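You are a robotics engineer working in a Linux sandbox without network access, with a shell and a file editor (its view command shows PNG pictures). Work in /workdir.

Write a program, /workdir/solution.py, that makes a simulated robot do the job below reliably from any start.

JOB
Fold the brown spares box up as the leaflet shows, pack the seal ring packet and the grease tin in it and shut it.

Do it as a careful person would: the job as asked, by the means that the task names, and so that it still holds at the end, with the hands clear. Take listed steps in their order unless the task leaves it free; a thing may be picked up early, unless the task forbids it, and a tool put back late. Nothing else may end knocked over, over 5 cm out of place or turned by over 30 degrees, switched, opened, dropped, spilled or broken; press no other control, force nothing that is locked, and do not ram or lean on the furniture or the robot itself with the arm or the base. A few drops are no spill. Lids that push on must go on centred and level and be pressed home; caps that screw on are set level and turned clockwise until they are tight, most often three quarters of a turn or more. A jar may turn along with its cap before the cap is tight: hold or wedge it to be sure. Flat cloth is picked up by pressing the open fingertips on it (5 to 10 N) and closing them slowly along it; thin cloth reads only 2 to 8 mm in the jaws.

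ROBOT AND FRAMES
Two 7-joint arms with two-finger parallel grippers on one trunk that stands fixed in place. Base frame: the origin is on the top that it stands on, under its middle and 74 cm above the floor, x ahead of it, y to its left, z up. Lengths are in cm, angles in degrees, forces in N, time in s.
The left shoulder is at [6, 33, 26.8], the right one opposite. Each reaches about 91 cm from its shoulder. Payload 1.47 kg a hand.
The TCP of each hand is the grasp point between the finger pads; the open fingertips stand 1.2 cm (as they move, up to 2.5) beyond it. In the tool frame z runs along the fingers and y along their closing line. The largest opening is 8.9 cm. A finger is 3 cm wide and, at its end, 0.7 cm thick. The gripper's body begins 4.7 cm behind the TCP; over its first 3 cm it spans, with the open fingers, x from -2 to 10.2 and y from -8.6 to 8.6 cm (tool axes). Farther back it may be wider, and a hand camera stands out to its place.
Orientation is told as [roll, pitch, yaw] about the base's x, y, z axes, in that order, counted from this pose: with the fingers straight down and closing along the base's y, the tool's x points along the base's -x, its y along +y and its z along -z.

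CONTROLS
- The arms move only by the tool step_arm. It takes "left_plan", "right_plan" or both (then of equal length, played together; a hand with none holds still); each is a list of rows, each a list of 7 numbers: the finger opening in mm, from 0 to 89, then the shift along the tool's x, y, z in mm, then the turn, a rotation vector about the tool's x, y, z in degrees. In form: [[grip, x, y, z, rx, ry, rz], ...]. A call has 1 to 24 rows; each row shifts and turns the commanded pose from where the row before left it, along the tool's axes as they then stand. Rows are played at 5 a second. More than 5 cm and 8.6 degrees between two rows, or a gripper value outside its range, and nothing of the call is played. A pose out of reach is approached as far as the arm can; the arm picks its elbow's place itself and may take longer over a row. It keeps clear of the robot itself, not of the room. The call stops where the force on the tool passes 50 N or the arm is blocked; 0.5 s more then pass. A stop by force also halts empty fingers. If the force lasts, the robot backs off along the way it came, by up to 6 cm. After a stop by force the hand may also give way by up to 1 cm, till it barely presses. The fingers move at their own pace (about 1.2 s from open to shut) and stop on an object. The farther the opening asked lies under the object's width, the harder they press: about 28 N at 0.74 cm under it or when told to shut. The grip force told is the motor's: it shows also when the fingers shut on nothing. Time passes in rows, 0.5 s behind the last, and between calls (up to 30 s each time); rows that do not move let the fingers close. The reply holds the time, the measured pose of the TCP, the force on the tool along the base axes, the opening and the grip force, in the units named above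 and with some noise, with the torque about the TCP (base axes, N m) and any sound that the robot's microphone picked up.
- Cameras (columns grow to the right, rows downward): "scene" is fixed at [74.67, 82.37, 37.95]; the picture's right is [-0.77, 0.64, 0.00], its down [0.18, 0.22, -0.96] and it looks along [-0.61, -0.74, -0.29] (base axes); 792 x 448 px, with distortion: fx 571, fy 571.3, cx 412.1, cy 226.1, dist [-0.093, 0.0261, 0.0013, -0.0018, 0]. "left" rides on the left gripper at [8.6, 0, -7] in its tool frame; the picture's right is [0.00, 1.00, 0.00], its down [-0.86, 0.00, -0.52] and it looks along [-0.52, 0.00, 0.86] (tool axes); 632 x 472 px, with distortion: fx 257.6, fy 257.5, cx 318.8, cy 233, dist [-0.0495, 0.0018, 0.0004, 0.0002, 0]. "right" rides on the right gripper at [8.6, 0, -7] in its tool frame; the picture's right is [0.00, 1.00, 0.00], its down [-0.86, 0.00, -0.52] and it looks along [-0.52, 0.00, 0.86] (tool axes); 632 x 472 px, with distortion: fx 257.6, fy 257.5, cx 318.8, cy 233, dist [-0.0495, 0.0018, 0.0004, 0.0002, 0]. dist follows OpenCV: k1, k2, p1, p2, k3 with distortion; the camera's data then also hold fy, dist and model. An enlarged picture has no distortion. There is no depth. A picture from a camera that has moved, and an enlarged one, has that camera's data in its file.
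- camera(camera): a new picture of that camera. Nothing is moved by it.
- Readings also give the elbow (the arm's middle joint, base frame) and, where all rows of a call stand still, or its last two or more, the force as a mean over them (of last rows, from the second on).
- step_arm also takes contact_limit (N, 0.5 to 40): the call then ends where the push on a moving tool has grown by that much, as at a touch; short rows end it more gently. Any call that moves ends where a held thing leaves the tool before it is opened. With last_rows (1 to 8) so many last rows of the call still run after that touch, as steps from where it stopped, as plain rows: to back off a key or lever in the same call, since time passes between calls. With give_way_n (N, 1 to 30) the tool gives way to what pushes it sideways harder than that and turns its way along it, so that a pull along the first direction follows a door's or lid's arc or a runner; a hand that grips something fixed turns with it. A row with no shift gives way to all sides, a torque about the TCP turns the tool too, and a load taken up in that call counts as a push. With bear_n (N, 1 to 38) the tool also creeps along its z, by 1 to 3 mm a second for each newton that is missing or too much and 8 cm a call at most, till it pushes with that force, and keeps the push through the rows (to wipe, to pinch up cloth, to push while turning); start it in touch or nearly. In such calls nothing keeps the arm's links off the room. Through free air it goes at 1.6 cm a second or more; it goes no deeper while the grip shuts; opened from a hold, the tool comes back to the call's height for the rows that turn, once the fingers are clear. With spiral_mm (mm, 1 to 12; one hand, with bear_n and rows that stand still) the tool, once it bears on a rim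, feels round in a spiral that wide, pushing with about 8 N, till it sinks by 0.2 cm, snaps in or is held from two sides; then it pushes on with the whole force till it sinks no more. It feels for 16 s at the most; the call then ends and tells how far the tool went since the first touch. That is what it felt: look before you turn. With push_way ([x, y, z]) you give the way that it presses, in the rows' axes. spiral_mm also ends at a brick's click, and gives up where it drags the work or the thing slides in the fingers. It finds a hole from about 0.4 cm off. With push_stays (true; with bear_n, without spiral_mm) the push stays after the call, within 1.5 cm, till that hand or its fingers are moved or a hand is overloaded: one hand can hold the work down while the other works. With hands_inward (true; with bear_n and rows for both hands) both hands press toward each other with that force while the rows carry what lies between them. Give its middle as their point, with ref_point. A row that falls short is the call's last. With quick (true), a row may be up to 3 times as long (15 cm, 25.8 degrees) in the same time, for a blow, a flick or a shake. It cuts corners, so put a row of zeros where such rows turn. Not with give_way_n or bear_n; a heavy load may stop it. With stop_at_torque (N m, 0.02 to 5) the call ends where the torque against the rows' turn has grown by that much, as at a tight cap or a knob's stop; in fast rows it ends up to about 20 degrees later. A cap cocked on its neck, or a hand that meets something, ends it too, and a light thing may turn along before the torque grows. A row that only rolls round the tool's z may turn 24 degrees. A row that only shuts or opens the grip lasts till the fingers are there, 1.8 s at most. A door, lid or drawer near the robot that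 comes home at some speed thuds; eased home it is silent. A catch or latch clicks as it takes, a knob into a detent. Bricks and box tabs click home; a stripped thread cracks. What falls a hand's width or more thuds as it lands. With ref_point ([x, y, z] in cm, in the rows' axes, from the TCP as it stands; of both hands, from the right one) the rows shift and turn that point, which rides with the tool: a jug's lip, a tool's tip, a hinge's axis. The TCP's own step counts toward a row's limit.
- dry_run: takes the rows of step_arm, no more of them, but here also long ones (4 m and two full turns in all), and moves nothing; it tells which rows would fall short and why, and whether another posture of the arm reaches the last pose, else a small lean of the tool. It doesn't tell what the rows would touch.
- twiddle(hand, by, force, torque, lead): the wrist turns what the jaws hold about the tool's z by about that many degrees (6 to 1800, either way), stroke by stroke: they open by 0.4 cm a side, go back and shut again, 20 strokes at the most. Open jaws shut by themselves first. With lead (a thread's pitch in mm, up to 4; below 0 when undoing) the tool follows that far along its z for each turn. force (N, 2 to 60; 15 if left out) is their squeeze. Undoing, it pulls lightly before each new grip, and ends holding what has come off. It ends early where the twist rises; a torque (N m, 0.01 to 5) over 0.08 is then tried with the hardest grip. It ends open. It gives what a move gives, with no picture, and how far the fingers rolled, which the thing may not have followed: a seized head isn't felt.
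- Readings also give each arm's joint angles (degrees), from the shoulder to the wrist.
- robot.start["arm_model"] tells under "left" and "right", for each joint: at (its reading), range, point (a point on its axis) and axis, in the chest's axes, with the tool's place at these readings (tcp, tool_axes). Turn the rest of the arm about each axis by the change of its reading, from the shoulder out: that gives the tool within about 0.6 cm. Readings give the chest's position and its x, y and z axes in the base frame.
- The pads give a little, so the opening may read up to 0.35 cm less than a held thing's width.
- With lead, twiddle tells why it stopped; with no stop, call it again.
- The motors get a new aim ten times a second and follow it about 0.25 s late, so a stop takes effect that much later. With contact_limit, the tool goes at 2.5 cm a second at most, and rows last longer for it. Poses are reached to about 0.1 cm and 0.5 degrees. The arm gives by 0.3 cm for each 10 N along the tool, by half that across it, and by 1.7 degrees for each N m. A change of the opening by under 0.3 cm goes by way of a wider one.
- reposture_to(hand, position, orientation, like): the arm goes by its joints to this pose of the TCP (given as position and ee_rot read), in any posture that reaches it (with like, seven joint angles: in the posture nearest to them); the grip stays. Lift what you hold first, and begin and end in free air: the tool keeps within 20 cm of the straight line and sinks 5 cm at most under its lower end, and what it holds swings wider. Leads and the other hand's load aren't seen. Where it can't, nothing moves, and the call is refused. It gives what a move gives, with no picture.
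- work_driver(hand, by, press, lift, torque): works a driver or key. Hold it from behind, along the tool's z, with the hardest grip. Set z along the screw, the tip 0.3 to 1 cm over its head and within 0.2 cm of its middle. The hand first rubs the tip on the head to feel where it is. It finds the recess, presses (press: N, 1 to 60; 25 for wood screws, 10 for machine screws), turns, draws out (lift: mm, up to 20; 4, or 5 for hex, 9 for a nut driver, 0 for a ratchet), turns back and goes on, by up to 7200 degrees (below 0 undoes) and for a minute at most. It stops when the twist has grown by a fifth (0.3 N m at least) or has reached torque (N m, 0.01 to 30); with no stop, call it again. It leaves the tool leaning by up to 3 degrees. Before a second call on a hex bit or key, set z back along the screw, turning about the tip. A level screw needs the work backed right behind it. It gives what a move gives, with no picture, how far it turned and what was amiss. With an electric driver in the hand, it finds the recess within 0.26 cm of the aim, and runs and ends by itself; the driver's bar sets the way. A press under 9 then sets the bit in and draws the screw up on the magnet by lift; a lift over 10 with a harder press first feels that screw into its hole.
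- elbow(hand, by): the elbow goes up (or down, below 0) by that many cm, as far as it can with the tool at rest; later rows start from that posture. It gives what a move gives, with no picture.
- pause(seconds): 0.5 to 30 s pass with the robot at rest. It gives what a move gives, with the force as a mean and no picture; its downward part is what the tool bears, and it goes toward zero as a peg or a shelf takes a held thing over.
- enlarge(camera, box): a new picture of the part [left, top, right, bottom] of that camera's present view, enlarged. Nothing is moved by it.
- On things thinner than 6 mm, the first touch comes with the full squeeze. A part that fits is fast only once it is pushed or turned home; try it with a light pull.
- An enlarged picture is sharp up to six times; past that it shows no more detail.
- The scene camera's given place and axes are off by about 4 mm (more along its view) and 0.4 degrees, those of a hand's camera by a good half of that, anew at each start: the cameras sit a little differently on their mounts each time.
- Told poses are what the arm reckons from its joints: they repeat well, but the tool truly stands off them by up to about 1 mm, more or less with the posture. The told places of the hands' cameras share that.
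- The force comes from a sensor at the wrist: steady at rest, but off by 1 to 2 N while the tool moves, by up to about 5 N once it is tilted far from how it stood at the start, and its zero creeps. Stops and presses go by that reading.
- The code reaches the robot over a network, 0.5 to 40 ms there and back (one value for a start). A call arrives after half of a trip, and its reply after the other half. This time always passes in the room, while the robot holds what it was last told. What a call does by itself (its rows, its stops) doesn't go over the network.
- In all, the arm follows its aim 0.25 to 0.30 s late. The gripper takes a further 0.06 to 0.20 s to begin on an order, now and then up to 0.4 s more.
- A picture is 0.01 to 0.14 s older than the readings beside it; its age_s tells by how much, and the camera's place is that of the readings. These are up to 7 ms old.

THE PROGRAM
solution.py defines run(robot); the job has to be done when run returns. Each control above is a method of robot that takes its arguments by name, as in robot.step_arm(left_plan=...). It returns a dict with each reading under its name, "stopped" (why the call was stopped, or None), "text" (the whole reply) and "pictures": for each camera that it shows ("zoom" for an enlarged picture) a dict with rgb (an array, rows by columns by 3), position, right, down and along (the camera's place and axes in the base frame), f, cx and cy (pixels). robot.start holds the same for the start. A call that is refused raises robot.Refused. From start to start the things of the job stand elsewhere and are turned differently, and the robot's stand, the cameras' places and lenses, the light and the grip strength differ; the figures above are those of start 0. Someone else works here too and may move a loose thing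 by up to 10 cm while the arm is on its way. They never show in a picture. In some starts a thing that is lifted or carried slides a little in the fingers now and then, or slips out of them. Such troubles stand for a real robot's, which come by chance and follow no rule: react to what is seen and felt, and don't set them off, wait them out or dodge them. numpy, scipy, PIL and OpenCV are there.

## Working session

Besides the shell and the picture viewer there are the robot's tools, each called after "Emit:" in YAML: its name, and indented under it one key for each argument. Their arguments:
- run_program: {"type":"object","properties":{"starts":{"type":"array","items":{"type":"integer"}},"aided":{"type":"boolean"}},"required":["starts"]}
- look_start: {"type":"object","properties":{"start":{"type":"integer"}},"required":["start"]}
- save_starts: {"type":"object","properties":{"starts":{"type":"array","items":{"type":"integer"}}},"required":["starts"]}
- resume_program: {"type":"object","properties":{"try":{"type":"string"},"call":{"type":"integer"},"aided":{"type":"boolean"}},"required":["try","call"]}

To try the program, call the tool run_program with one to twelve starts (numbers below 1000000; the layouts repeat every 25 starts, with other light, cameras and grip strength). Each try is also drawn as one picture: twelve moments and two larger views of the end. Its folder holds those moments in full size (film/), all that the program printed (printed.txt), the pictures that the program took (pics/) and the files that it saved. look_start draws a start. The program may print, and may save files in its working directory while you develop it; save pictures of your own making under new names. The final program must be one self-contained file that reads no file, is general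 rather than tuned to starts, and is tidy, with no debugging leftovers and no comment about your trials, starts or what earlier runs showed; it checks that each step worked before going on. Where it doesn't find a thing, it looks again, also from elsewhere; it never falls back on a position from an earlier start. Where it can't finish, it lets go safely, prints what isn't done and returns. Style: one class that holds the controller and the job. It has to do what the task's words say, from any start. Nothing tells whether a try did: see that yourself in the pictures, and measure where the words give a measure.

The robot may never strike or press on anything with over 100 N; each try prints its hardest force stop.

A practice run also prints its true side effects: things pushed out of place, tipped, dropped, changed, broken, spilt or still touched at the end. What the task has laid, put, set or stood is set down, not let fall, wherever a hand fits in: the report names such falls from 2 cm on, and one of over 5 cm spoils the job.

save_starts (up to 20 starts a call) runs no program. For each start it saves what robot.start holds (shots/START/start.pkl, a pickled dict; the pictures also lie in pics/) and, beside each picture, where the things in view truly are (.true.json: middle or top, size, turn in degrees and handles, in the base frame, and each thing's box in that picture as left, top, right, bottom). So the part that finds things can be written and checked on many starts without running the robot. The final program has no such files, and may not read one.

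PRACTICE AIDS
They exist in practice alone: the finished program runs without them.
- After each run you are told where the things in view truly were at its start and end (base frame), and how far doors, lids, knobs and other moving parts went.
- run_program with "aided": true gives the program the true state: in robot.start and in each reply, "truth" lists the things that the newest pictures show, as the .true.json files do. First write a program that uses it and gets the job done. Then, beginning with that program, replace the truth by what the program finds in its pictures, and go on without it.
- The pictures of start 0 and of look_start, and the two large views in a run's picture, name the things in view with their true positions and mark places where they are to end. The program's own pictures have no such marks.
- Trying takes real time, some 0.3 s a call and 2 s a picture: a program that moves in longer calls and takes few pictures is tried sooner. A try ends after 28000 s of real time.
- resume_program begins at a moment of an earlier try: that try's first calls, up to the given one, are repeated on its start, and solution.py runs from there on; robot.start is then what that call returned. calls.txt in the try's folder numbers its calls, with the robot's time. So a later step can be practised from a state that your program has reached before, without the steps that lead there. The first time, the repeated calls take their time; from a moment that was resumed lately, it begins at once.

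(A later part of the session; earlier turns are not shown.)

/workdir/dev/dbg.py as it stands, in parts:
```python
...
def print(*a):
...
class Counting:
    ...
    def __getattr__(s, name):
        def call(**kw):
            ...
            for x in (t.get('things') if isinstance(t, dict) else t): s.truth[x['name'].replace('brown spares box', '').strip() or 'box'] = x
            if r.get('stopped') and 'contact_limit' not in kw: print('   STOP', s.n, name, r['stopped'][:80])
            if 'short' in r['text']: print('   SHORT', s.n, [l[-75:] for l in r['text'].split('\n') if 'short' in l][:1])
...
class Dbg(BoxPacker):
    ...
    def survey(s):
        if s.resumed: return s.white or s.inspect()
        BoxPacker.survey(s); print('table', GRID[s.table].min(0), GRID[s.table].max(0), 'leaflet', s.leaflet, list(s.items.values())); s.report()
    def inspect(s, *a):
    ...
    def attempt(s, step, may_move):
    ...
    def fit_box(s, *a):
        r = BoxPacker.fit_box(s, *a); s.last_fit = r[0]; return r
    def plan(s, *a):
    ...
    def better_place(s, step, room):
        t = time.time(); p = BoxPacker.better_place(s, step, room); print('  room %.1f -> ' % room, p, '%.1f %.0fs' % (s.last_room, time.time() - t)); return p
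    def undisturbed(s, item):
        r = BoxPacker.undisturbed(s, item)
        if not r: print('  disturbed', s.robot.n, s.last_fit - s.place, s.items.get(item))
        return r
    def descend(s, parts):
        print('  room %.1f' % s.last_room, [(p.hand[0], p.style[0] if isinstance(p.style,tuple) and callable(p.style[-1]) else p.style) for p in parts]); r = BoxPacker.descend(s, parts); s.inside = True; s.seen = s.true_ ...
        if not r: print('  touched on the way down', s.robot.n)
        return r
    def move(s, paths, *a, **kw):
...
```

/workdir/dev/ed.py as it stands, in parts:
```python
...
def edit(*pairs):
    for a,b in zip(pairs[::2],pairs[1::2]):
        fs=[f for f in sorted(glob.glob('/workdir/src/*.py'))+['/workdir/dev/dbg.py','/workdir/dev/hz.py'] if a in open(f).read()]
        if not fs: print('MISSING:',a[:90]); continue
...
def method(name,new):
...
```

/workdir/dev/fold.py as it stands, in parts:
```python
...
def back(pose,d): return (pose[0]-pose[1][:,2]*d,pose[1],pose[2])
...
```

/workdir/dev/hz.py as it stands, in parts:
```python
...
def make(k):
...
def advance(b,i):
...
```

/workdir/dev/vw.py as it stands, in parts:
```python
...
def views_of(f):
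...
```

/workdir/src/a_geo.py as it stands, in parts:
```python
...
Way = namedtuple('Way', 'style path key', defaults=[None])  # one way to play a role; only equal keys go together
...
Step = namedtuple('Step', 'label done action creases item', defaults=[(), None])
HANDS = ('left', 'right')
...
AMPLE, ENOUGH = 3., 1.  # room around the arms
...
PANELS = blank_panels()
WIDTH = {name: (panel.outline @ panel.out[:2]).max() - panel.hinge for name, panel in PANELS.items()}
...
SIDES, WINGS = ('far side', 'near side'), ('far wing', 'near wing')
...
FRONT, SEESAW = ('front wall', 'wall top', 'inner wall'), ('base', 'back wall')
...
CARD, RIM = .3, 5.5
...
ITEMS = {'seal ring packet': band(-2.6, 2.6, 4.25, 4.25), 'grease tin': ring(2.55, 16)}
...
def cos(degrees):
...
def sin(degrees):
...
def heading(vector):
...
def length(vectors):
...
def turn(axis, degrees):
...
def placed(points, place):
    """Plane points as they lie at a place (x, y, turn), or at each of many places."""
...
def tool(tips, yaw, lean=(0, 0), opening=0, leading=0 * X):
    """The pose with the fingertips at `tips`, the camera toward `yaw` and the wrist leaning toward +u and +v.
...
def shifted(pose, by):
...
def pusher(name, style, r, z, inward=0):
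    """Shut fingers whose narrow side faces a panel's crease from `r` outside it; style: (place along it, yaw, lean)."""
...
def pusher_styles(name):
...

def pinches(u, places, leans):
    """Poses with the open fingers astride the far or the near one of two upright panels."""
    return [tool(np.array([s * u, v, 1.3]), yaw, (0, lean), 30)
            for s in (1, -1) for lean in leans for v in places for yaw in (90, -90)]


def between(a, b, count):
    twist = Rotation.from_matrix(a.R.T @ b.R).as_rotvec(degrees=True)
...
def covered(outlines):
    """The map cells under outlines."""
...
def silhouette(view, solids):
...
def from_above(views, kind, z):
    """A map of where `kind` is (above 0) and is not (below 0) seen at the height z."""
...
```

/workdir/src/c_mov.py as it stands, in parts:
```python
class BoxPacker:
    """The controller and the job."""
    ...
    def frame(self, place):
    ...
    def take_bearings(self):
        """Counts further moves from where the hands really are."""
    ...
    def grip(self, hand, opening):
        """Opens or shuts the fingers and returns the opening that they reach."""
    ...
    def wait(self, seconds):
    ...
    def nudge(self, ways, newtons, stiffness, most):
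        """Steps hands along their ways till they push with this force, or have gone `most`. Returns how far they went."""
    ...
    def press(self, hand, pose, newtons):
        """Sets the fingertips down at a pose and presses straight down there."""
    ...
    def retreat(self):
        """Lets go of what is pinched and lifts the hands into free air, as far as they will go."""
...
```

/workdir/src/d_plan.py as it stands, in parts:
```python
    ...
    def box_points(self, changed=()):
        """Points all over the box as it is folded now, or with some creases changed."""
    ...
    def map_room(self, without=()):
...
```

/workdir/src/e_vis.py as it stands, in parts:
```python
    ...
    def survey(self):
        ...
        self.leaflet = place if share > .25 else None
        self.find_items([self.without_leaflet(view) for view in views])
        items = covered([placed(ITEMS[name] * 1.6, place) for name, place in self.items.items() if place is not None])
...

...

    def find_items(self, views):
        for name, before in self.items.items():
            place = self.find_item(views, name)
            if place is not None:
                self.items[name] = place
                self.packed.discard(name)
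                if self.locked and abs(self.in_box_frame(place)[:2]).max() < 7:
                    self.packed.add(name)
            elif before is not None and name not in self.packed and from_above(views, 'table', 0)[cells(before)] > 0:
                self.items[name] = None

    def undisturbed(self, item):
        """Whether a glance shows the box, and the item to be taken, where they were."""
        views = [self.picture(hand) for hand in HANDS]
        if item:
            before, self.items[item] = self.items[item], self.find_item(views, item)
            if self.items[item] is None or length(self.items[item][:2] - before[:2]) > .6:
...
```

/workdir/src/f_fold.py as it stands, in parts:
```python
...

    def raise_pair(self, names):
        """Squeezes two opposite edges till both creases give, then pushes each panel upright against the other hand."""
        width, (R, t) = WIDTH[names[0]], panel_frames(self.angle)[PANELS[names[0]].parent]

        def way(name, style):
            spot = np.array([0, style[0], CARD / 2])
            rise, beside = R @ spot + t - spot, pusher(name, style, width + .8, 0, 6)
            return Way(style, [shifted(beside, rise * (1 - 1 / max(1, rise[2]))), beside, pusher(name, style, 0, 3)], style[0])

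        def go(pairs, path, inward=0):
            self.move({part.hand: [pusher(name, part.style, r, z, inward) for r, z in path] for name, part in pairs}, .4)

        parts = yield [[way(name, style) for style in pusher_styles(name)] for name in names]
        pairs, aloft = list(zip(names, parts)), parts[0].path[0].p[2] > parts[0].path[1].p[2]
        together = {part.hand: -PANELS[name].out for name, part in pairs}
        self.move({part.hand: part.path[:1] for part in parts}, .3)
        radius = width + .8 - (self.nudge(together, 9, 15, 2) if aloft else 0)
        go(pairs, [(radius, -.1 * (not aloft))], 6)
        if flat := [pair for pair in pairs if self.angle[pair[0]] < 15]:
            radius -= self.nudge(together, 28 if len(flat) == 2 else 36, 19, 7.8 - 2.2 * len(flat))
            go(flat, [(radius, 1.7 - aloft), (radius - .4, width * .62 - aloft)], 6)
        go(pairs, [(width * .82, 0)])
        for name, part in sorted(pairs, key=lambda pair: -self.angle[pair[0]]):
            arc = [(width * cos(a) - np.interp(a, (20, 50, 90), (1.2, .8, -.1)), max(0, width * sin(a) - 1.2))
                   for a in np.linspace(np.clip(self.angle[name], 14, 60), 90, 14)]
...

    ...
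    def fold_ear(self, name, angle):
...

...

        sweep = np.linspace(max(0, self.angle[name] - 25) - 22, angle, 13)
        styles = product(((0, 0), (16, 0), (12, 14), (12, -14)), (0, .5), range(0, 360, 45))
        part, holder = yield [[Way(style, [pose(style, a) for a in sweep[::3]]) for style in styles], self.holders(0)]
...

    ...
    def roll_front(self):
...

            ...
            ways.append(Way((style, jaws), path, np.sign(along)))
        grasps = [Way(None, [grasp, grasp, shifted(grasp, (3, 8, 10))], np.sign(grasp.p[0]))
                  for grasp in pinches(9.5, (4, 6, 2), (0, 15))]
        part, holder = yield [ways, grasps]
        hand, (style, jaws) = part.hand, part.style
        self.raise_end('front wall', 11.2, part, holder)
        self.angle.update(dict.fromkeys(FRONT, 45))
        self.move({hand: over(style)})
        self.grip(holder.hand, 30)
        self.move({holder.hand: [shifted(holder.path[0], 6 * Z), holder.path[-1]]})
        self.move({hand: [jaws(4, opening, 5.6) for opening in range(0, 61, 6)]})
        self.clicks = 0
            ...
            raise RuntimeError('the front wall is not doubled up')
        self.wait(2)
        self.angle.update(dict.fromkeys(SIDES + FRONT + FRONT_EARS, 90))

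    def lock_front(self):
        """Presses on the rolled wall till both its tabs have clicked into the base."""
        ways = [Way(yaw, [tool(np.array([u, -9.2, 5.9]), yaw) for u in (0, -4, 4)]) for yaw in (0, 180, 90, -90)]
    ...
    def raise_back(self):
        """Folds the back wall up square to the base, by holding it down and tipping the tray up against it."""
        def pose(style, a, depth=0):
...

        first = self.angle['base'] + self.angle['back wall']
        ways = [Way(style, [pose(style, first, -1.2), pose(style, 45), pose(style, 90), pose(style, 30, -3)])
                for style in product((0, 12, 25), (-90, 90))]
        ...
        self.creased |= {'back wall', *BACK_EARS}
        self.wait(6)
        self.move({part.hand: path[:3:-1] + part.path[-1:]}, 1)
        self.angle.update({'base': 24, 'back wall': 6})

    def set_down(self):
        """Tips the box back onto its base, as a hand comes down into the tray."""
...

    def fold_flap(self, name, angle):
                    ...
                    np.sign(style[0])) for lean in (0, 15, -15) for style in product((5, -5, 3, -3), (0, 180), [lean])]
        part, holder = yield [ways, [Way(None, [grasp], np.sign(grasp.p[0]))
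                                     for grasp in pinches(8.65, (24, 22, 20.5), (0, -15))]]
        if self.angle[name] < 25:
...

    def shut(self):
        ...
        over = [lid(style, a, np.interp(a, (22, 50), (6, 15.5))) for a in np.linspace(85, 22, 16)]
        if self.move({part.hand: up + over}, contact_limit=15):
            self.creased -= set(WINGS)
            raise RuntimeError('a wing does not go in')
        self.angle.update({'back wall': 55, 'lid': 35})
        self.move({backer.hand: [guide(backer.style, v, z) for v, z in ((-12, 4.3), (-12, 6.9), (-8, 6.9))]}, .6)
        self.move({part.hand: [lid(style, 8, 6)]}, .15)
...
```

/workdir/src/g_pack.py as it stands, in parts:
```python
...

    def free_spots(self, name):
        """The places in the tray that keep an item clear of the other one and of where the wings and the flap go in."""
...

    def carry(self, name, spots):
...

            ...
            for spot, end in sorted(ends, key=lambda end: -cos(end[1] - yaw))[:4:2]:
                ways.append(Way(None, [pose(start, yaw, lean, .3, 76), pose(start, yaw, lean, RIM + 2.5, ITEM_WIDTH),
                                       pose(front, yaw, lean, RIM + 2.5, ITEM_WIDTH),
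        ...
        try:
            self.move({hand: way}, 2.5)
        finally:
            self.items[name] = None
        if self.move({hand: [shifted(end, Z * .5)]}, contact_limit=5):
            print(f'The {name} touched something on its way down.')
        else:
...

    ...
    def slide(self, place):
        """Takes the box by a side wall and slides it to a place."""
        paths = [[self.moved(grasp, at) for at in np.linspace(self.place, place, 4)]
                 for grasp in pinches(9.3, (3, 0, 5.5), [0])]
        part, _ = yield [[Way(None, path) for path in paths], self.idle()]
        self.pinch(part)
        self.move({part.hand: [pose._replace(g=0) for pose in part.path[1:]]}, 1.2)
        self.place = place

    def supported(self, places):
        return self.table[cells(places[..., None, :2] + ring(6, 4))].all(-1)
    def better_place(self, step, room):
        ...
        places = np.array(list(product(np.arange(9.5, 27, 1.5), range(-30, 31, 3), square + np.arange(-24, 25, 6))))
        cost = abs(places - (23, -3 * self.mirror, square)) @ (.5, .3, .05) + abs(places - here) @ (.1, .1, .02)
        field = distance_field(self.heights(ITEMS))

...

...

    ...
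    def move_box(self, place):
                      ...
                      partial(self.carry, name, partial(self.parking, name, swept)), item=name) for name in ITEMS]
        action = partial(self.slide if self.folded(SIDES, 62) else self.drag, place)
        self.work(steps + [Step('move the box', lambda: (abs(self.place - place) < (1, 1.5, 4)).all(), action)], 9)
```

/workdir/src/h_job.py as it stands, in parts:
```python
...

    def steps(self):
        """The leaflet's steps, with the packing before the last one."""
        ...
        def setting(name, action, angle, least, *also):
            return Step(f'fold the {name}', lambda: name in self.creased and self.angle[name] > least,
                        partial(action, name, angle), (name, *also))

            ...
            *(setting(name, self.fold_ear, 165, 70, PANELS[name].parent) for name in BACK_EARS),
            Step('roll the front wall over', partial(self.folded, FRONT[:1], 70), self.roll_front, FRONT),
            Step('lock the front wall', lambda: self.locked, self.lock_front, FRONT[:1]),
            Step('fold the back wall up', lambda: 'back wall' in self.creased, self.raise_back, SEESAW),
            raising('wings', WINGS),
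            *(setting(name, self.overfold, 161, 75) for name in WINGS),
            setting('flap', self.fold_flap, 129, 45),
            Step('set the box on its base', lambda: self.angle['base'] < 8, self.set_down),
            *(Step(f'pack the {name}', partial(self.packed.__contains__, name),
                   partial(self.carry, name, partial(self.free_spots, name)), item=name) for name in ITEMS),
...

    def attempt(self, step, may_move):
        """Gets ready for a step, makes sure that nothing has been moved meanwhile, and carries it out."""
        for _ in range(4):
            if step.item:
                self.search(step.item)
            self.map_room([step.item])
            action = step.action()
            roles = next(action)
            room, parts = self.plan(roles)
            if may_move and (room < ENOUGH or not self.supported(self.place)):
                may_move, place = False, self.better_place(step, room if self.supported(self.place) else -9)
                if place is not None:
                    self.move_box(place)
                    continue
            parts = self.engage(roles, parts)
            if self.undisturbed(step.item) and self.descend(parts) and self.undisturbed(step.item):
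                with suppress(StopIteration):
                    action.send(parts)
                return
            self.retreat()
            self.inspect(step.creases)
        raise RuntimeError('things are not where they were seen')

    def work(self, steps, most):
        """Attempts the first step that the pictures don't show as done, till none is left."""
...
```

```bash
cd /workdir; cat > /tmp/e.py <<'EOF'
exec(open('dev/ed.py').read())
edit('''def pinches(u, places, leans):
    """Poses with the open fingers astride the far or the near one of two upright panels."""
    return [tool(np.array([s * u, v, 1.3]), yaw, (0, lean), 30)
            for s in (1, -1) for lean in leans for v in places for yaw in (90, -90)]


''', '')
method('pinch', '''    def pinches(self, names, places, leans):
        """Pairs of poses with the open fingers astride a raised panel: as it leans now, and as it stands upright."""
        for name, lean, v, yaw in product(names, leans, places, (90, -90)):
            yield [tool(PANELS[name].out * (PANELS[name].hinge + overhang / 2) + (0, v, 1.3), yaw, (0, lean),
                        32 + 10 * abs(overhang)) for overhang in (WIDTH[name] * cos(self.angle[name]), 0)]

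    def pinch(self, part):
        self.move({part.hand: part.path[:2]}, .6)
        if not 1.2 < self.grip(part.hand, 0) < 8:
            raise RuntimeError('the fingers missed the card')
''')
method('raise_pair', '''    def raise_pair(self, names):
        """Squeezes two opposite edges till both creases give, then pushes each panel upright against the other hand."""
        def go(pairs, path, inward=0):
            self.move({part.hand: [pusher(name, part.style, r, z, inward) for r, z in path] for name, part in pairs}, .4)

        width = WIDTH[names[0]]
        beside = width + .8
        parts = yield [[Way(style, [pusher(name, style, beside, 0, 6), pusher(name, style, 0, 3),
                                    pusher(name, style, beside, 0)], style[0]) for style in pusher_styles(name)]
                       for name in names]
        pairs = list(zip(names, parts))
        go(pairs, [(beside, -.1)], 6)
        if flat := [pair for pair in pairs if self.angle[pair[0]] < 15]:
            together = {part.hand: -PANELS[name].out for name, part in pairs}
            radius = beside - self.nudge(together, 28 if len(flat) == 2 else 36, 19, 7.8 - 2.2 * len(flat))
            go(flat, [(radius, 1.7), (radius - .4, width * .62), (radius - .4, width * .7), (beside, width * .7)], 6)
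        go(pairs, [(beside, 0), (width - .4, 0)])
        for name, part in sorted(pairs, key=lambda pair: -self.angle[pair[0]]):
            arc = [(width * cos(a) - np.interp(a, (20, 50, 90), (1.2, .8, -.1)), max(0, width * sin(a) - 1.2))
                   for a in np.linspace(np.clip(self.angle[name], 14, 60), 90, 14)]
            go([(name, part)], arc + [(.15, .1)])
        go(pairs, [(beside, .3)])
        self.angle.update(dict.fromkeys(names, 48))
''')
edit("""max(0, self.angle[name] - 25) - 22, angle, 13)
        styles = product(((0, 0), (16, 0), (12, 14), (12, -14)), (0, .5), range(0, 360, 45))""",
"""max(0, self.angle[name] - 17) - 30, angle, 13)
        styles = product(((0, 0), (12 + 4 * s, 0), (8 + 4 * s, 14), (8 + 4 * s, -14)), (0, .5), range(0, 360, 45))""")
edit("""        grasps = [Way(None, [grasp, grasp, shifted(grasp, (3, 8, 10))], np.sign(grasp.p[0]))
                  for grasp in pinches(9.5, (4, 6, 2), (0, 15))]
        part, holder = yield [ways, grasps]
        hand, (style, jaws) = part.hand, part.style
        self.raise_end('front wall', 11.2, part, holder)
        self.angle.update(dict.fromkeys(FRONT, 45))
        self.move({hand: over(style)})
        self.grip(holder.hand, 30)
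        self.move({holder.hand: [shifted(holder.path[0], 6 * Z), holder.path[-1]]})
""", """        grasps = [Way(None, [*poses, tool(np.array([0, 18, CARD]), heading(poses[0].R[:, 0]))], np.sign(poses[0].p[0]))
                  for poses in self.pinches(SIDES, (4, 6, 2), (0, 15))]
        part, holder = yield [ways, [grasp for grasp in grasps if self.over_table(grasp.path[-1])]]
        hand, (style, jaws), (beside, _, on_lid) = part.hand, part.style, holder.path
        if self.angle['front wall'] < 15:
            self.raise_end('front wall', 11.2, part, holder)
            path = over(style)
        else:
            self.pinch(holder)
            path = [pusher('front wall', style, r, z) for r, z in ((4, 2.5), (.15, 4.1), (.15, 7.5))] + over(style)[-3:]
        self.angle.update(zip(FRONT, (50, 45, 15)))
        self.move({hand: path}, 1)
        self.grip(holder.hand, beside.g)
        self.move({holder.hand: [beside, shifted(beside, 6 * Z), shifted(on_lid, 7 * Z), shifted(on_lid, Z)]}, 2)
        self.press(holder.hand, on_lid, 15)
""")
edit("""        self.wait(6)
        self.move({part.hand: path[:3:-1] + part.path[-1:]}, 1)
        self.angle.update({'base': 24, 'back wall': 6})
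""", """        self.wait(2)
        self.move({part.hand: path[::-1]}, 1)
        self.wait(5)
        self.move({part.hand: part.path[:1]}, 1)
""")
edit("pose(style, 45), pose(style, 90), pose(style, 30, -3)])", "pose(style, 45), pose(style, 90), pose(style, 30)])")
edit('''"""Folds the back wall up square to the base, by holding it down and tipping the tray up against it."""''',
     '''"""Folds the back wall square to the base, by holding it down and tipping the tray up against it and back."""''')
method('set_down', '''    def lay_open(self):
        """Presses the tray and the lid down, till both stay on the table."""
        for part in (yield [self.holders(0), self.holders(24.5)]):
            self.press(part.hand, part.path[0], 6)
        self.wait(6)
        self.angle.update(dict.fromkeys(SEESAW, 0))
''')
edit("""        part, holder = yield [ways, [Way(None, [grasp], np.sign(grasp.p[0]))
                                     for grasp in pinches(8.65, (24, 22, 20.5), (0, -15))]]""",
"""        part, holder = yield [ways, [Way(None, poses, np.sign(poses[0].p[0]))
                                     for poses in self.pinches(WINGS, (24, 22, 20.5), (0, -15))]]""")
edit("""        if self.move({part.hand: up + over}, contact_limit=15):
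            self.creased -= set(WINGS)
            raise RuntimeError('a wing does not go in')
        self.angle.update({'back wall': 55, 'lid': 35})
""", """        self.angle.update({'back wall': 55, 'lid': 30})
        if self.move({part.hand: up + over}, contact_limit=15):
            self.creased -= set(WINGS)
            raise RuntimeError('a wing does not go in')
""")
edit("""        paths = [[self.moved(grasp, at) for at in np.linspace(self.place, place, 4)]
                 for grasp in pinches(9.3, (3, 0, 5.5), [0])]
""", """        paths = [[astride, *(self.moved(grasp, at) for at in np.linspace(self.place, place, 4))]
                 for astride, grasp in self.pinches(SIDES, (3, 0, 5.5), [0])]
""")
edit("[pose._replace(g=0) for pose in part.path[1:]]}, 1.2)", "[pose._replace(g=0) for pose in part.path[2:]]}, 1.2)")
edit("self.slide if self.folded(SIDES, 62) else", "self.slide if self.folded(SIDES, 33) else")
edit("""            return Step(f'fold the {name}', lambda: name in self.creased and self.angle[name] > least,
                        partial(action, name, angle), (name, *also))""",
"""            return Step(f'fold the {name}', partial(self.stands, name, least), partial(action, name, angle), (name, *also))""")
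edit("""    def steps(self):""", '''    def stands(self, name, angle):
        """Whether a panel's crease is set. A side whose ears are in can't be bent any farther."""
        return name in self.creased and self.angle[name] > angle or any(PANELS[ear].parent == name for ear in self.creased)

    def steps(self):''')
edit("self.roll_front, FRONT),", "self.roll_front, FRONT + SIDES),")
edit("""            raising('wings', WINGS),
""", """            Step('lay the lid open', lambda: sum(map(self.angle.get, SEESAW)) < 5 or self.folded(WINGS, 33), self.lay_open,
                 SEESAW),
            raising('wings', WINGS),
""")
edit("""            Step('set the box on its base', lambda: self.angle['base'] < 8, self.set_down),
""", "")
method('attempt', '''    def attempt(self, step, may_move):
        """Gets ready for a step, makes sure that nothing has been moved meanwhile, and carries it out."""
        for _ in range(5):
            if step.item:
                self.search(step.item)
            if step.done():
                return
            self.map_room([step.item])
            action = step.action()
            roles = next(action)
            room, parts = self.plan(roles)
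            if may_move and (room < ENOUGH or not self.supported(self.place)):
                may_move, place = False, self.better_place(step, room if self.supported(self.place) else -9)
                if place is not None:
                    self.move_box(place)
                    continue
            parts = self.engage(roles, parts)
            if self.undisturbed(step) and self.descend(parts, step) and self.undisturbed(step):
                with suppress(StopIteration):
                    action.send(parts)
                return
            self.retreat()
        raise RuntimeError('things are not where they were seen')
''')
method('descend', '''    def descend(self, parts, step):
        """Feels the way down to just above the first poses. Returns whether it was clear; if not, it looks again."""
        self.take_bearings()
        touched = self.move({part.hand: [shifted(part.path[0], Z * .6)] for part in parts}, contact_limit=6)
        self.take_bearings()
        self.zero = {hand: np.array(self.reading[f'{hand}_contact_force']) for hand in HANDS}
        if touched:
            self.inspect(step.creases)
        return not touched
''')
edit("""            self.retreat()
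            self.inspect(step.creases)

    def run""", """            self.inspect(step.creases)

    def run""")
method('inspect', '''    def inspect(self, creases):
        """Measures where the box and the items are, how the box leans and how far the named creases are folded."""
        for height in (29, 40, 34):
            self.retreat()
            with suppress(RuntimeError, self.robot.Refused):
                views = self.look(height=height)
                self.place, self.angle = self.fit_box(views, creases)
                if self.agreement(views) > .75:
                    return self.find_items(views)
        raise RuntimeError('the box is not in sight')
''')
method('find_items', '''    def find_items(self, views):
        """Notes where the items are seen. One that may be hidden keeps its place, unless bare table is seen there."""
        for view, name in product(views, ITEMS):
            hidden = silhouette(view, self.box_solids(self.place, self.angle)[1:]) > 0
            view.evidence[name][hidden & (view.evidence[name] < 0)] = 0
        for name, before in self.items.items():
            place = self.find_item(views, name)
            if place is not None:
                self.items[name] = place
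                self.packed.discard(name)
                if self.locked and abs(self.in_box_frame(place)[:2]).max() < 7:
                    self.packed.add(name)
            elif before is not None and from_above(views, 'table', 0)[covered([placed(ITEMS[name], before)])].mean() > .4:
                self.items[name] = None
                self.packed.discard(name)
''')
method('undisturbed', '''    def undisturbed(self, step):
        """Whether a glance shows the box, and the item to be taken, where they were; if not, they are found anew."""
        views, before = [self.picture(hand) for hand in HANDS], self.items.get(step.item)
        if (abs(self.fit_box(views, ())[0] - self.place) > (1.5, 1.5, 5)).any():
            self.inspect(step.creases)
            return False
        if not step.item:
            return True
        self.find_items(views)
        return not step.done() and self.items[step.item] is not None and length((self.items[step.item] - before)[:2]) < .7
''')
edit("""                ways.append(Way(None, [pose(start, yaw, lean, .3, 76),""", """                ways.append(Way(spot, [pose(start, yaw, lean, .3, 76),""")
edit("""        try:
            self.move({hand: way}, 2.5)
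        finally:
            self.items[name] = None
""", """        self.items[name] = None
        self.move({hand: way}, 2.5)
        self.items[name] = self.in_base_frame(part.style)
""")
edit("""    def free_spots(self, name):""", """    def in_base_frame(self, place):
        axes, origin = self.frame(self.place)
        return np.r_[axes[:2, :2] @ place[:2] + origin[:2], heading(axes @ turn(Z, place[2])[:, 0])]

    def free_spots(self, name):""")
edit("""        self.place = place

    def supported""", """        inside = {name: self.in_box_frame(self.items[name]) for name in self.packed}
        self.place = place
        self.items.update({name: self.in_base_frame(spot) for name, spot in inside.items()})

    def supported""")
s=open('dev/dbg.py').read()
s=s.replace("""    def undisturbed(s, item):
        r = BoxPacker.undisturbed(s, item)
        if not r: print('  disturbed', s.robot.n, s.last_fit - s.place, s.items.get(item))
        return r""","""    def undisturbed(s, step):
        n, p, b = s.robot.n + 2, s.place, s.items.get(step.item); s.fits = []; r = BoxPacker.undisturbed(s, step); a = s.items.get(step.item)
        if not r: print('  disturbed', n, s.fits[0] - p, *([a if a is None else a - b] if step.item else []))
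        return r""")
s=s.replace("s.last_fit = r[0]; return r","s.fits = getattr(s, 'fits', [])[:3] + [r[0]]; return r")
s=s.replace("def descend(s, parts):","def descend(s, parts, step):").replace("r = BoxPacker.descend(s, parts); s.inside = True","r = BoxPacker.descend(s, parts, step); s.inside = r")
s=s.replace("        if not r: print('  touched on the way down', s.robot.n)\n","")
s=s.replace("if r.get('stopped') and 'contact_limit' not in kw: print('   STOP', s.n, name, r['stopped'][:80])",
"if r.get('stopped') and kw.get('contact_limit') != 3: print('   STOP', s.n, name, r['stopped'][:110], *[h[0] + str(np.array(r[h + '_contact_force'])) + 'z%.1f' % r[h + '_position'][2] for h in HANDS])")
s=s.replace("s.white or s.inspect()","s.white or s.inspect(())")
open('dev/dbg.py','w').write(s)
EOF
python3 /tmp/e.py; grep -n "set_down\|undisturbed\|inspect(" src/*.py | cut -c1-110; bash dev/mk 1 runs/057_start10/s646.st; cat dev/hz.py
```

```text
src/c_mov.py:111:            self.inspect(step.creases)
src/e_vis.py:120:    def inspect(self, creases):
src/e_vis.py:157:    def undisturbed(self, step):
src/e_vis.py:161:            self.inspect(step.creases)
src/h_job.py:52:            if self.undisturbed(step) and self.descend(parts, step) and self.undisturbed(step)
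src/h_job.py:72:            self.inspect(step.creases)
import glob,json,pickle,sys,time,os
os.environ['OMP_NUM_THREADS']=os.environ['OPENBLAS_NUM_THREADS']='1'
exec(''.join(open(f).read() for f in sorted(glob.glob('/workdir/src/*.py'))))
np.set_printoptions(precision=1,suppress=True,linewidth=190)
def make(k):
    T={x['name']:x for f in glob.glob('/workdir/shots/%d/pics/*.true.json'%k) for x in json.load(open(f))['things']}
    b=BoxPacker(SimpleNamespace(start=pickle.load(open('/workdir/shots/%d/start.pkl'%k,'rb'))))
    P=lambda n:np.r_[T[n]['centre'][:2],T[n]['yaw']] if n in T else np.r_[25,-30*b.mirror,0.]
    b.place=P('brown spares box'); b.mirror=np.sign(cos(b.place[2])); b.place[2]=(b.place[2]+90)%360-90
    b.items={n:P(n) for n in ITEMS}
    if 'leaflet' in T: l=P('leaflet'); b.leaflet=np.r_[placed(np.array([[0,-10.]]),l)[0],l[2]]; far=55
    else: b.leaflet=np.r_[b.place[0]-27,b.place[1],90]; far=max(27,b.place[0]+7,*(p[0]+3 for p in b.items.values()))
    b.table=(GRID[...,0]<far); b.unknown=(GRID[...,1]*b.mirror>46)&((GRID[...,0]>28)&(far>50)|(GRID[...,0]<-5)&(GRID[...,1]>55))
    return b
AFTER={1:dict.fromkeys(SIDES,48),3:dict.fromkeys(SIDES,77),7:dict.fromkeys(FRONT_EARS+BACK_EARS,88),8:dict.fromkeys(SIDES+FRONT,90),10:{'back wall':25},11:dict.fromkeys(WINGS,48),13:dict.fromkeys(WINGS,92),14:{'flap':77}}
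def advance(b,i):
    b.angle.update(AFTER.get(i,{})); b.locked=i>=9
    if i==15:
        n='seal ring packet'; s=b.free_spots(n)[2]; A,o=b.frame(b.place); b.items[n]=np.r_[A[:2,:2]@s[:2]+o[:2],b.place[2]+90]; b.packed.add(n)
if __name__=='__main__':
  for k in map(int,sys.argv[1:]):
    b=make(k); out=[]; t=time.time()
    for i,s in enumerate(b.steps()):
        b.map_room([s.item]); out.append(b.plan(next(s.action()))[0]); advance(b,i)
    print('%2d'%k,' '.join('%4.1f'%x if x>-5 else '  --' for x in out),b.place,'%.0fs'%(time.time()-t),flush=True)
import zlib,base64
def load(f):
    st=pickle.loads(zlib.decompress(base64.b64decode(open(f).read())))
    b=BoxPacker(SimpleNamespace(start={**st['start'],**st['reading']})); b.__dict__.update(st['state']); b.truth=st['truth']; return b
def why(b,h,q=None,field=None):
    q=b.posture(h) if q is None else q; B=b.body(h,q); out=[]
    def near(A,C,ia=0):
        d=length(A[:,None,:3]-C[:,:3])-A[:,3:]-C[:,3]; i,j=np.unravel_index(d.argmin(),d.shape); return '%.1f(%d,%d)'%(d.min(),i+ia,j)
    f=free_around(b.room if field is None else field,B[5:,:3])-B[5:,3]
    print(h,q[0],'other',near(B[5:],b.body(OTHER[h]),5),'pole',near(B[5:],POLE_BALLS,5),'wrist',near(B[WRIST],B[UPPER_ARM],22),'hand',near(B[HAND],B[UPPER_ARM],29),'field %.1f(%d)'%(f.min(),f.argmin()+5))
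```

Emit:
resume_program:
  try: "057_start10"
  call: 646
  aided: true

```text
start 10: the program ran to its end; ended at 1292 s after 95 calls; force stops 0; side effects: none; picture: runs/058_start10/film.png
truly, at the start (base frame, cm): brown spares box middle [23.7, 7.5, 0.2], turned 1.0 degrees; seal ring packet middle [24.5, -26.1, 0.9], turned 120.0 degrees; brown spares box inside top [23.7, 7.7, 0.3], turned 1.0 degrees; grease tin middle [11.6, -23.1, 0.9], turned -118.0 degrees; brown spares box right side middle [35.6, 7.7, 0.2], turned to 0.0 degrees (shut 90.0, open 0.0); brown spares box right front ear middle [35.7, -4.6, 0.2], turned to -0.0 degrees (shut 90.0, open 0.0); brown spares box right back ear middle [35.4, 19.9, 0.2], turned to 0.0 degrees (shut 90.0, open 0.0); brown spares box front wall middle [23.9, -4.8, 0.2], turned to -0.0 degrees (shut 90.0, open 0.0); brown spares box back wall middle [23.6, 19.9, 0.2], turned to -0.0 degrees (shut 90.0, open 0.0); brown spares box wall top middle [23.9, -7.8, 0.2], turned to -0.0 degrees (shut 90.0, open 0.0); brown spares box inner wall middle [24.0, -10.7, 0.2], turned to -0.0 degrees (shut 90.0, open 0.0); brown spares box right lid wing middle [34.2, 32.1, 0.2], turned to 0.0 degrees (shut 90.0, open 0.0); brown spares box lid middle [23.5, 31.7, 0.2], turned to 0.0 degrees (shut 90.0, open 0.0); brown spares box left side middle [11.9, 7.4, 0.2], turned to 0.0 degrees (shut 90.0, open 0.0); brown spares box left front ear middle [12.1, -4.9, 0.2], turned to -0.0 degrees (shut 90.0, open 0.0); brown spares box left back ear middle [11.8, 19.6, 0.2], turned to 0.0 degrees (shut 90.0, open 0.0)
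truly, at the end (base frame, cm): brown spares box middle [25.8, 12.1, 0.2], turned -19.0 degrees; seal ring packet middle [26.0, -6.4, 0.9], turned 163.0 degrees; brown spares box inside top [25.9, 12.3, 0.3], turned -19.0 degrees; grease tin middle [23.3, -9.1, 2.3], turned 54.0 degrees; brown spares box inner wall middle [21.9, 0.6, 7.4], turned to 0.9 degrees (shut 90.0, open 0.0); brown spares box wall top middle [21.6, -0.1, 4.6], turned to 54.3 degrees (shut 90.0, open 0.0); brown spares box left front ear middle [16.2, 5.1, 3.3], turned to 81.1 degrees (shut 90.0, open 0.0); brown spares box left back ear middle [22.3, 22.8, 3.3], turned to 97.9 degrees (shut 90.0, open 0.0); brown spares box front wall middle [22.1, 1.4, 2.2], turned to 50.3 degrees (shut 90.0, open 0.0); brown spares box left side middle [16.7, 15.3, 2.8], turned to 78.5 degrees (shut 90.0, open 0.0); brown spares box right back ear middle [35.3, 18.6, 3.4], turned to 93.1 degrees (shut 90.0, open 0.0); brown spares box back wall middle [29.8, 23.8, 0.2], turned to 0.0 degrees (shut 90.0, open 0.0); brown spares box right front ear middle [29.1, 0.7, 3.3], turned to 81.1 degrees (shut 90.0, open 0.0); brown spares box lid middle [33.7, 34.9, 0.2], turned to -0.0 degrees (shut 90.0, open 0.0); brown spares box left lid wing middle [23.6, 38.8, 0.2], turned to 0.2 degrees (shut 90.0, open 0.0); brown spares box right lid wing middle [44.0, 31.8, 0.2], turned to 0.1 degrees (shut 90.0, open 0.0)
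truly, parts that move: brown spares box right side turns from 90 (shut) to 0 (open) degrees: 0 at the start, 0 to 133.4 on the way, 78.1 at the end; brown spares box right front ear turns from 90 (shut) to 0 (open) degrees: -0 at the start, -0.1 to 143.1 on the way, 81.1 at the end; brown spares box right back ear turns from 90 (shut) to 0 (open) degrees: 0 at the start, 0 to 164.4 on the way, 93.1 at the end; brown spares box front wall turns from 90 (shut) to 0 (open) degrees: -0 at the start, -0 to 90.6 on the way, 50.3 at the end; brown spares box back wall turns from 90 (shut) to 0 (open) degrees: -0 at the start, -1.6 to 0.1 on the way, 0 at the end; brown spares box wall top turns from 90 (shut) to 0 (open) degrees: -0 at the start, -0 to 97.8 on the way, 54.3 at the end; brown spares box inner wall turns from 90 (shut) to 0 (open) degrees: -0 at the start, -0 to 12.6 on the way, 0.9 at the end; brown spares box right lid wing turns from 90 (shut) to 0 (open) degrees: 0 at the start, -0.1 to 0.1 on the way, 0.1 at the end
```

```bash
cd /workdir; sed -i "s/^AFTER=.*/AFTER={1:dict.fromkeys(SIDES,48),3:dict.fromkeys(SIDES,77),7:{**dict.fromkeys(FRONT_EARS+BACK_EARS,88),**dict.fromkeys(SIDES,72)},8:dict.fromkeys(SIDES+FRONT,90),12:dict.fromkeys(WINGS,48),14:dict.fromkeys(WINGS,92),15:{'flap':77}}/; s/b.angle.update(AFTER.get(i,{})); b.locked=i>=9/b.angle.update(AFTER.get(i+1,{})); b.locked=i>=8/" dev/hz.py; cat dev/vw.py | head -30; cat > /tmp/t.py <<'EOF'
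exec(open('dev/hz.py').read().replace("__name__=='__main__'","0"))
b=make(10); print([s.label[:14] for s in b.steps()])
for pl in [(23,-3,-6),(24.5,0,-6),(20,0,0),(23,-6,0),(26,-6,0)]:
    b=make(10); b.place=np.array(pl,float); b.table[:]=True; b.items={'seal ring packet':np.array([25,-40,0.]),'grease tin':np.array([25,-50,0.])}; out=[]
    for i,s in enumerate(b.steps()):
        b.map_room([s.item]); out.append(b.plan(next(s.action()))[0]); advance(b,i)
    print(' '.join('%4.1f'%x if x>-5 else '  --' for x in out),pl,flush=True)
EOF
python3 /tmp/t.py
```

```text
import sys; sys.path.insert(0,'/workdir/dev')
from hz import *
def views_of(f):
    V=pickle.loads(zlib.decompress(open(f,'rb').read())); b=load(re.sub(r'v(\d+)\.vw',r's\1.st',f)); post=dict(b.__dict__); b.__dict__.update({k:v for k,v in V['prior'].items() if v is not None and k!='white'})
    vs=[]
    for h,s in zip(HANDS,V['shots']):
        s['rgb']=cv2.imdecode(s['rgb'],1); b.robot=SimpleNamespace(camera=lambda camera:{'pictures':{h:s}}); vs.append(b.picture(h)); vs[-1].rgb=s['rgb']
        vs[-1].und=cv2.undistort(s['rgb'],np.r_[np.c_[np.diag(vs[-1].focus),vs[-1].centre],[Z]],np.array(s['dist'],float))
    return b,vs,V
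if __name__=='__main__':
    from vis import mont
    ims=[]
    for f in sys.argv[3:]:
        b,vs,V=views_of(f)
        for v in vs:
            im=v.und[:,:,::-1].copy()
            for m,c in ((v.evidence['card']>0,(0,255,0)),(~v.seen,(255,0,255))):
                cv2.drawContours(im,cv2.findContours(m.astype('u1'),cv2.RETR_LIST,cv2.CHAIN_APPROX_NONE)[0],-1,c,1)
            ims.append(im[:380,40:-40])
    mont(ims,'/tmp/a.png',int(sys.argv[1]),int(sys.argv[2]))
['raise the side', 'fold the far s', 'fold the near ', 'fold the near ', 'fold the far f', 'fold the far b', 'fold the near ', 'roll the front', 'lock the front', 'fold the back ', 'lay the lid op', 'raise the wing', 'fold the far w', 'fold the near ', 'fold the flap', 'pack the seal ', 'pack the greas', 'shut the lid']
 2.7  2.8  2.7  2.8  2.8  2.6  2.8  0.8  2.8  2.8  2.8  0.7  2.8  0.5  2.5  2.4  2.1  2.8 (23, -3, -6)
 2.8  2.8  2.8  2.8  2.8  2.8  2.7  1.9  2.8  2.8  2.8   --  2.8   --  2.8  2.4  2.4  2.8 (24.5, 0, -6)
 1.1  2.8  1.4  2.4  2.8  2.8  1.2  1.2  2.8  2.1  2.8   --  2.8   --  1.6  2.4  2.2  2.4 (20, 0, 0)
 2.8  2.8  2.8  2.8  2.7  2.7  2.0  1.8  2.8  2.8  2.8  2.8  2.8  2.8  2.6  2.4  2.4  2.7 (23, -6, 0)
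 2.8  2.8  2.8  1.5  2.8  2.7  2.8  2.8  2.8  2.8  2.8  2.6  2.8  2.8  2.6  2.4  2.8  2.8 (26, -6, 0)
```

```bash
cd /workdir; cat > /tmp/e.py <<'EOF'
exec(open('dev/ed.py').read())
edit("""        cost = abs(places - (23, -3 * self.mirror, square)) @ (.5, .3, .05) + abs(places - here) @ (.1, .1, .02)
""", """        cost = abs(places - (24.5, -6 * self.mirror, square)) @ (.5, .3, .08) + abs(places - here) @ (.1, .1, .02)
        card = placed(self.box_points()[::7] * (self.mirror, 1, 1), places)
        for name, at in self.items.items():
            if at is not None and name not in self.packed:
                cost += 1.5 * (length(card - at[:2]).min(1) < ITEMS[name].max() + 3)
""")
EOF
python3 /tmp/e.py; cat > /tmp/t.py <<'EOF'
import sys; sys.path.insert(0,'/workdir/dev')
from vw import *
import glob
for r in (10,0,16,6):
  out=[]
  for f in sorted(glob.glob('runs/057_start%d/v*.vw'%r),key=lambda f:int(re.findall(r'v(\d+)\.vw',f)[0]))[:24]:
    try: b,vs,V=views_of(f)
    except Exception as e: continue
    b.place,b.angle=b.fit_box(vs,V['creases'][0] if V['creases'] else ()); T=b.truth
    b.items={n:np.r_[T[n]['centre'][:2],999.] for n in ITEMS}; b.find_items(vs)
    out.append(re.findall(r'v(\d+)\.vw',f)[0]+':'+'/'.join('GONE' if p is None else '-' if p[2]==999 else '%.1f'%length(p[:2]-T[n]['centre'][:2]) for n,p in b.items.items()))
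  print(r,*out)
EOF
python3 /tmp/t.py; bash dev/mk
```

```text
10 47:0.1/0.2 74:0.1/0.1 101:0.0/0.1 123:0.3/0.3 152:0.1/- 176:0.1/0.0 203:0.1/- 231:0.0/- 268:0.0/- 287:0.0/- 340:0.0/- 360:0.2/0.2 395:0.1/0.1 422:0.2/0.2 441:0.2/0.2 467:0.2/0.2 486:0.3/0.1 518:0.3/0.1 539:0.1/0.1 556:0.1/0.1 576:0.1/- 598:0.2/- 621:0.2/0.0 646:0.2/0.1
0 47:0.2/0.3 64:0.4/0.3 91:0.3/0.2 121:0.4/0.2 150:0.4/0.3 166:0.3/0.3 188:0.3/0.3 216:-/- 234:0.2/0.3 257:-/0.3 281:-/- 302:0.1/0.1 334:0.2/0.2 359:0.2/0.2 375:0.1/0.1 401:0.2/0.2 422:0.1/0.1 441:0.1/0.1 471:0.1/0.2 491:0.1/0.2 530:0.1/0.2 554:0.2/0.2 603:0.2/0.2 623:0.1/0.2
16 41:0.3/0.3 65:0.4/0.3 91:-/0.3 118:0.4/0.3 144:0.3/0.3 168:0.4/0.4 194:0.5/0.4 211:-/0.2 240:0.6/0.4 260:0.6/0.3 279:0.5/0.1 307:0.4/0.2 323:0.4/0.2 339:0.4/0.2 359:0.5/0.2 379:0.5/0.3 417:0.5/0.3 435:0.4/0.2 489:0.4/0.2 513:0.3/0.2 550:0.4/0.2 576:0.5/0.3 600:0.4/0.3 624:0.5/0.2
6 50:-/0.1 84:-/- 110:-/0.1 140:-/- 153:-/0.1 176:-/0.1 203:-/0.1 229:-/0.0 262:-/0.0 277:-/0.0 292:-/- 310:-/0.1 328:0.2/0.1 334:-/0.0 356:-/0.2 376:0.0/0.1 407:-/0.0 428:-/- 452:-/0.1 470:0.1/0.1 474:-/-
```

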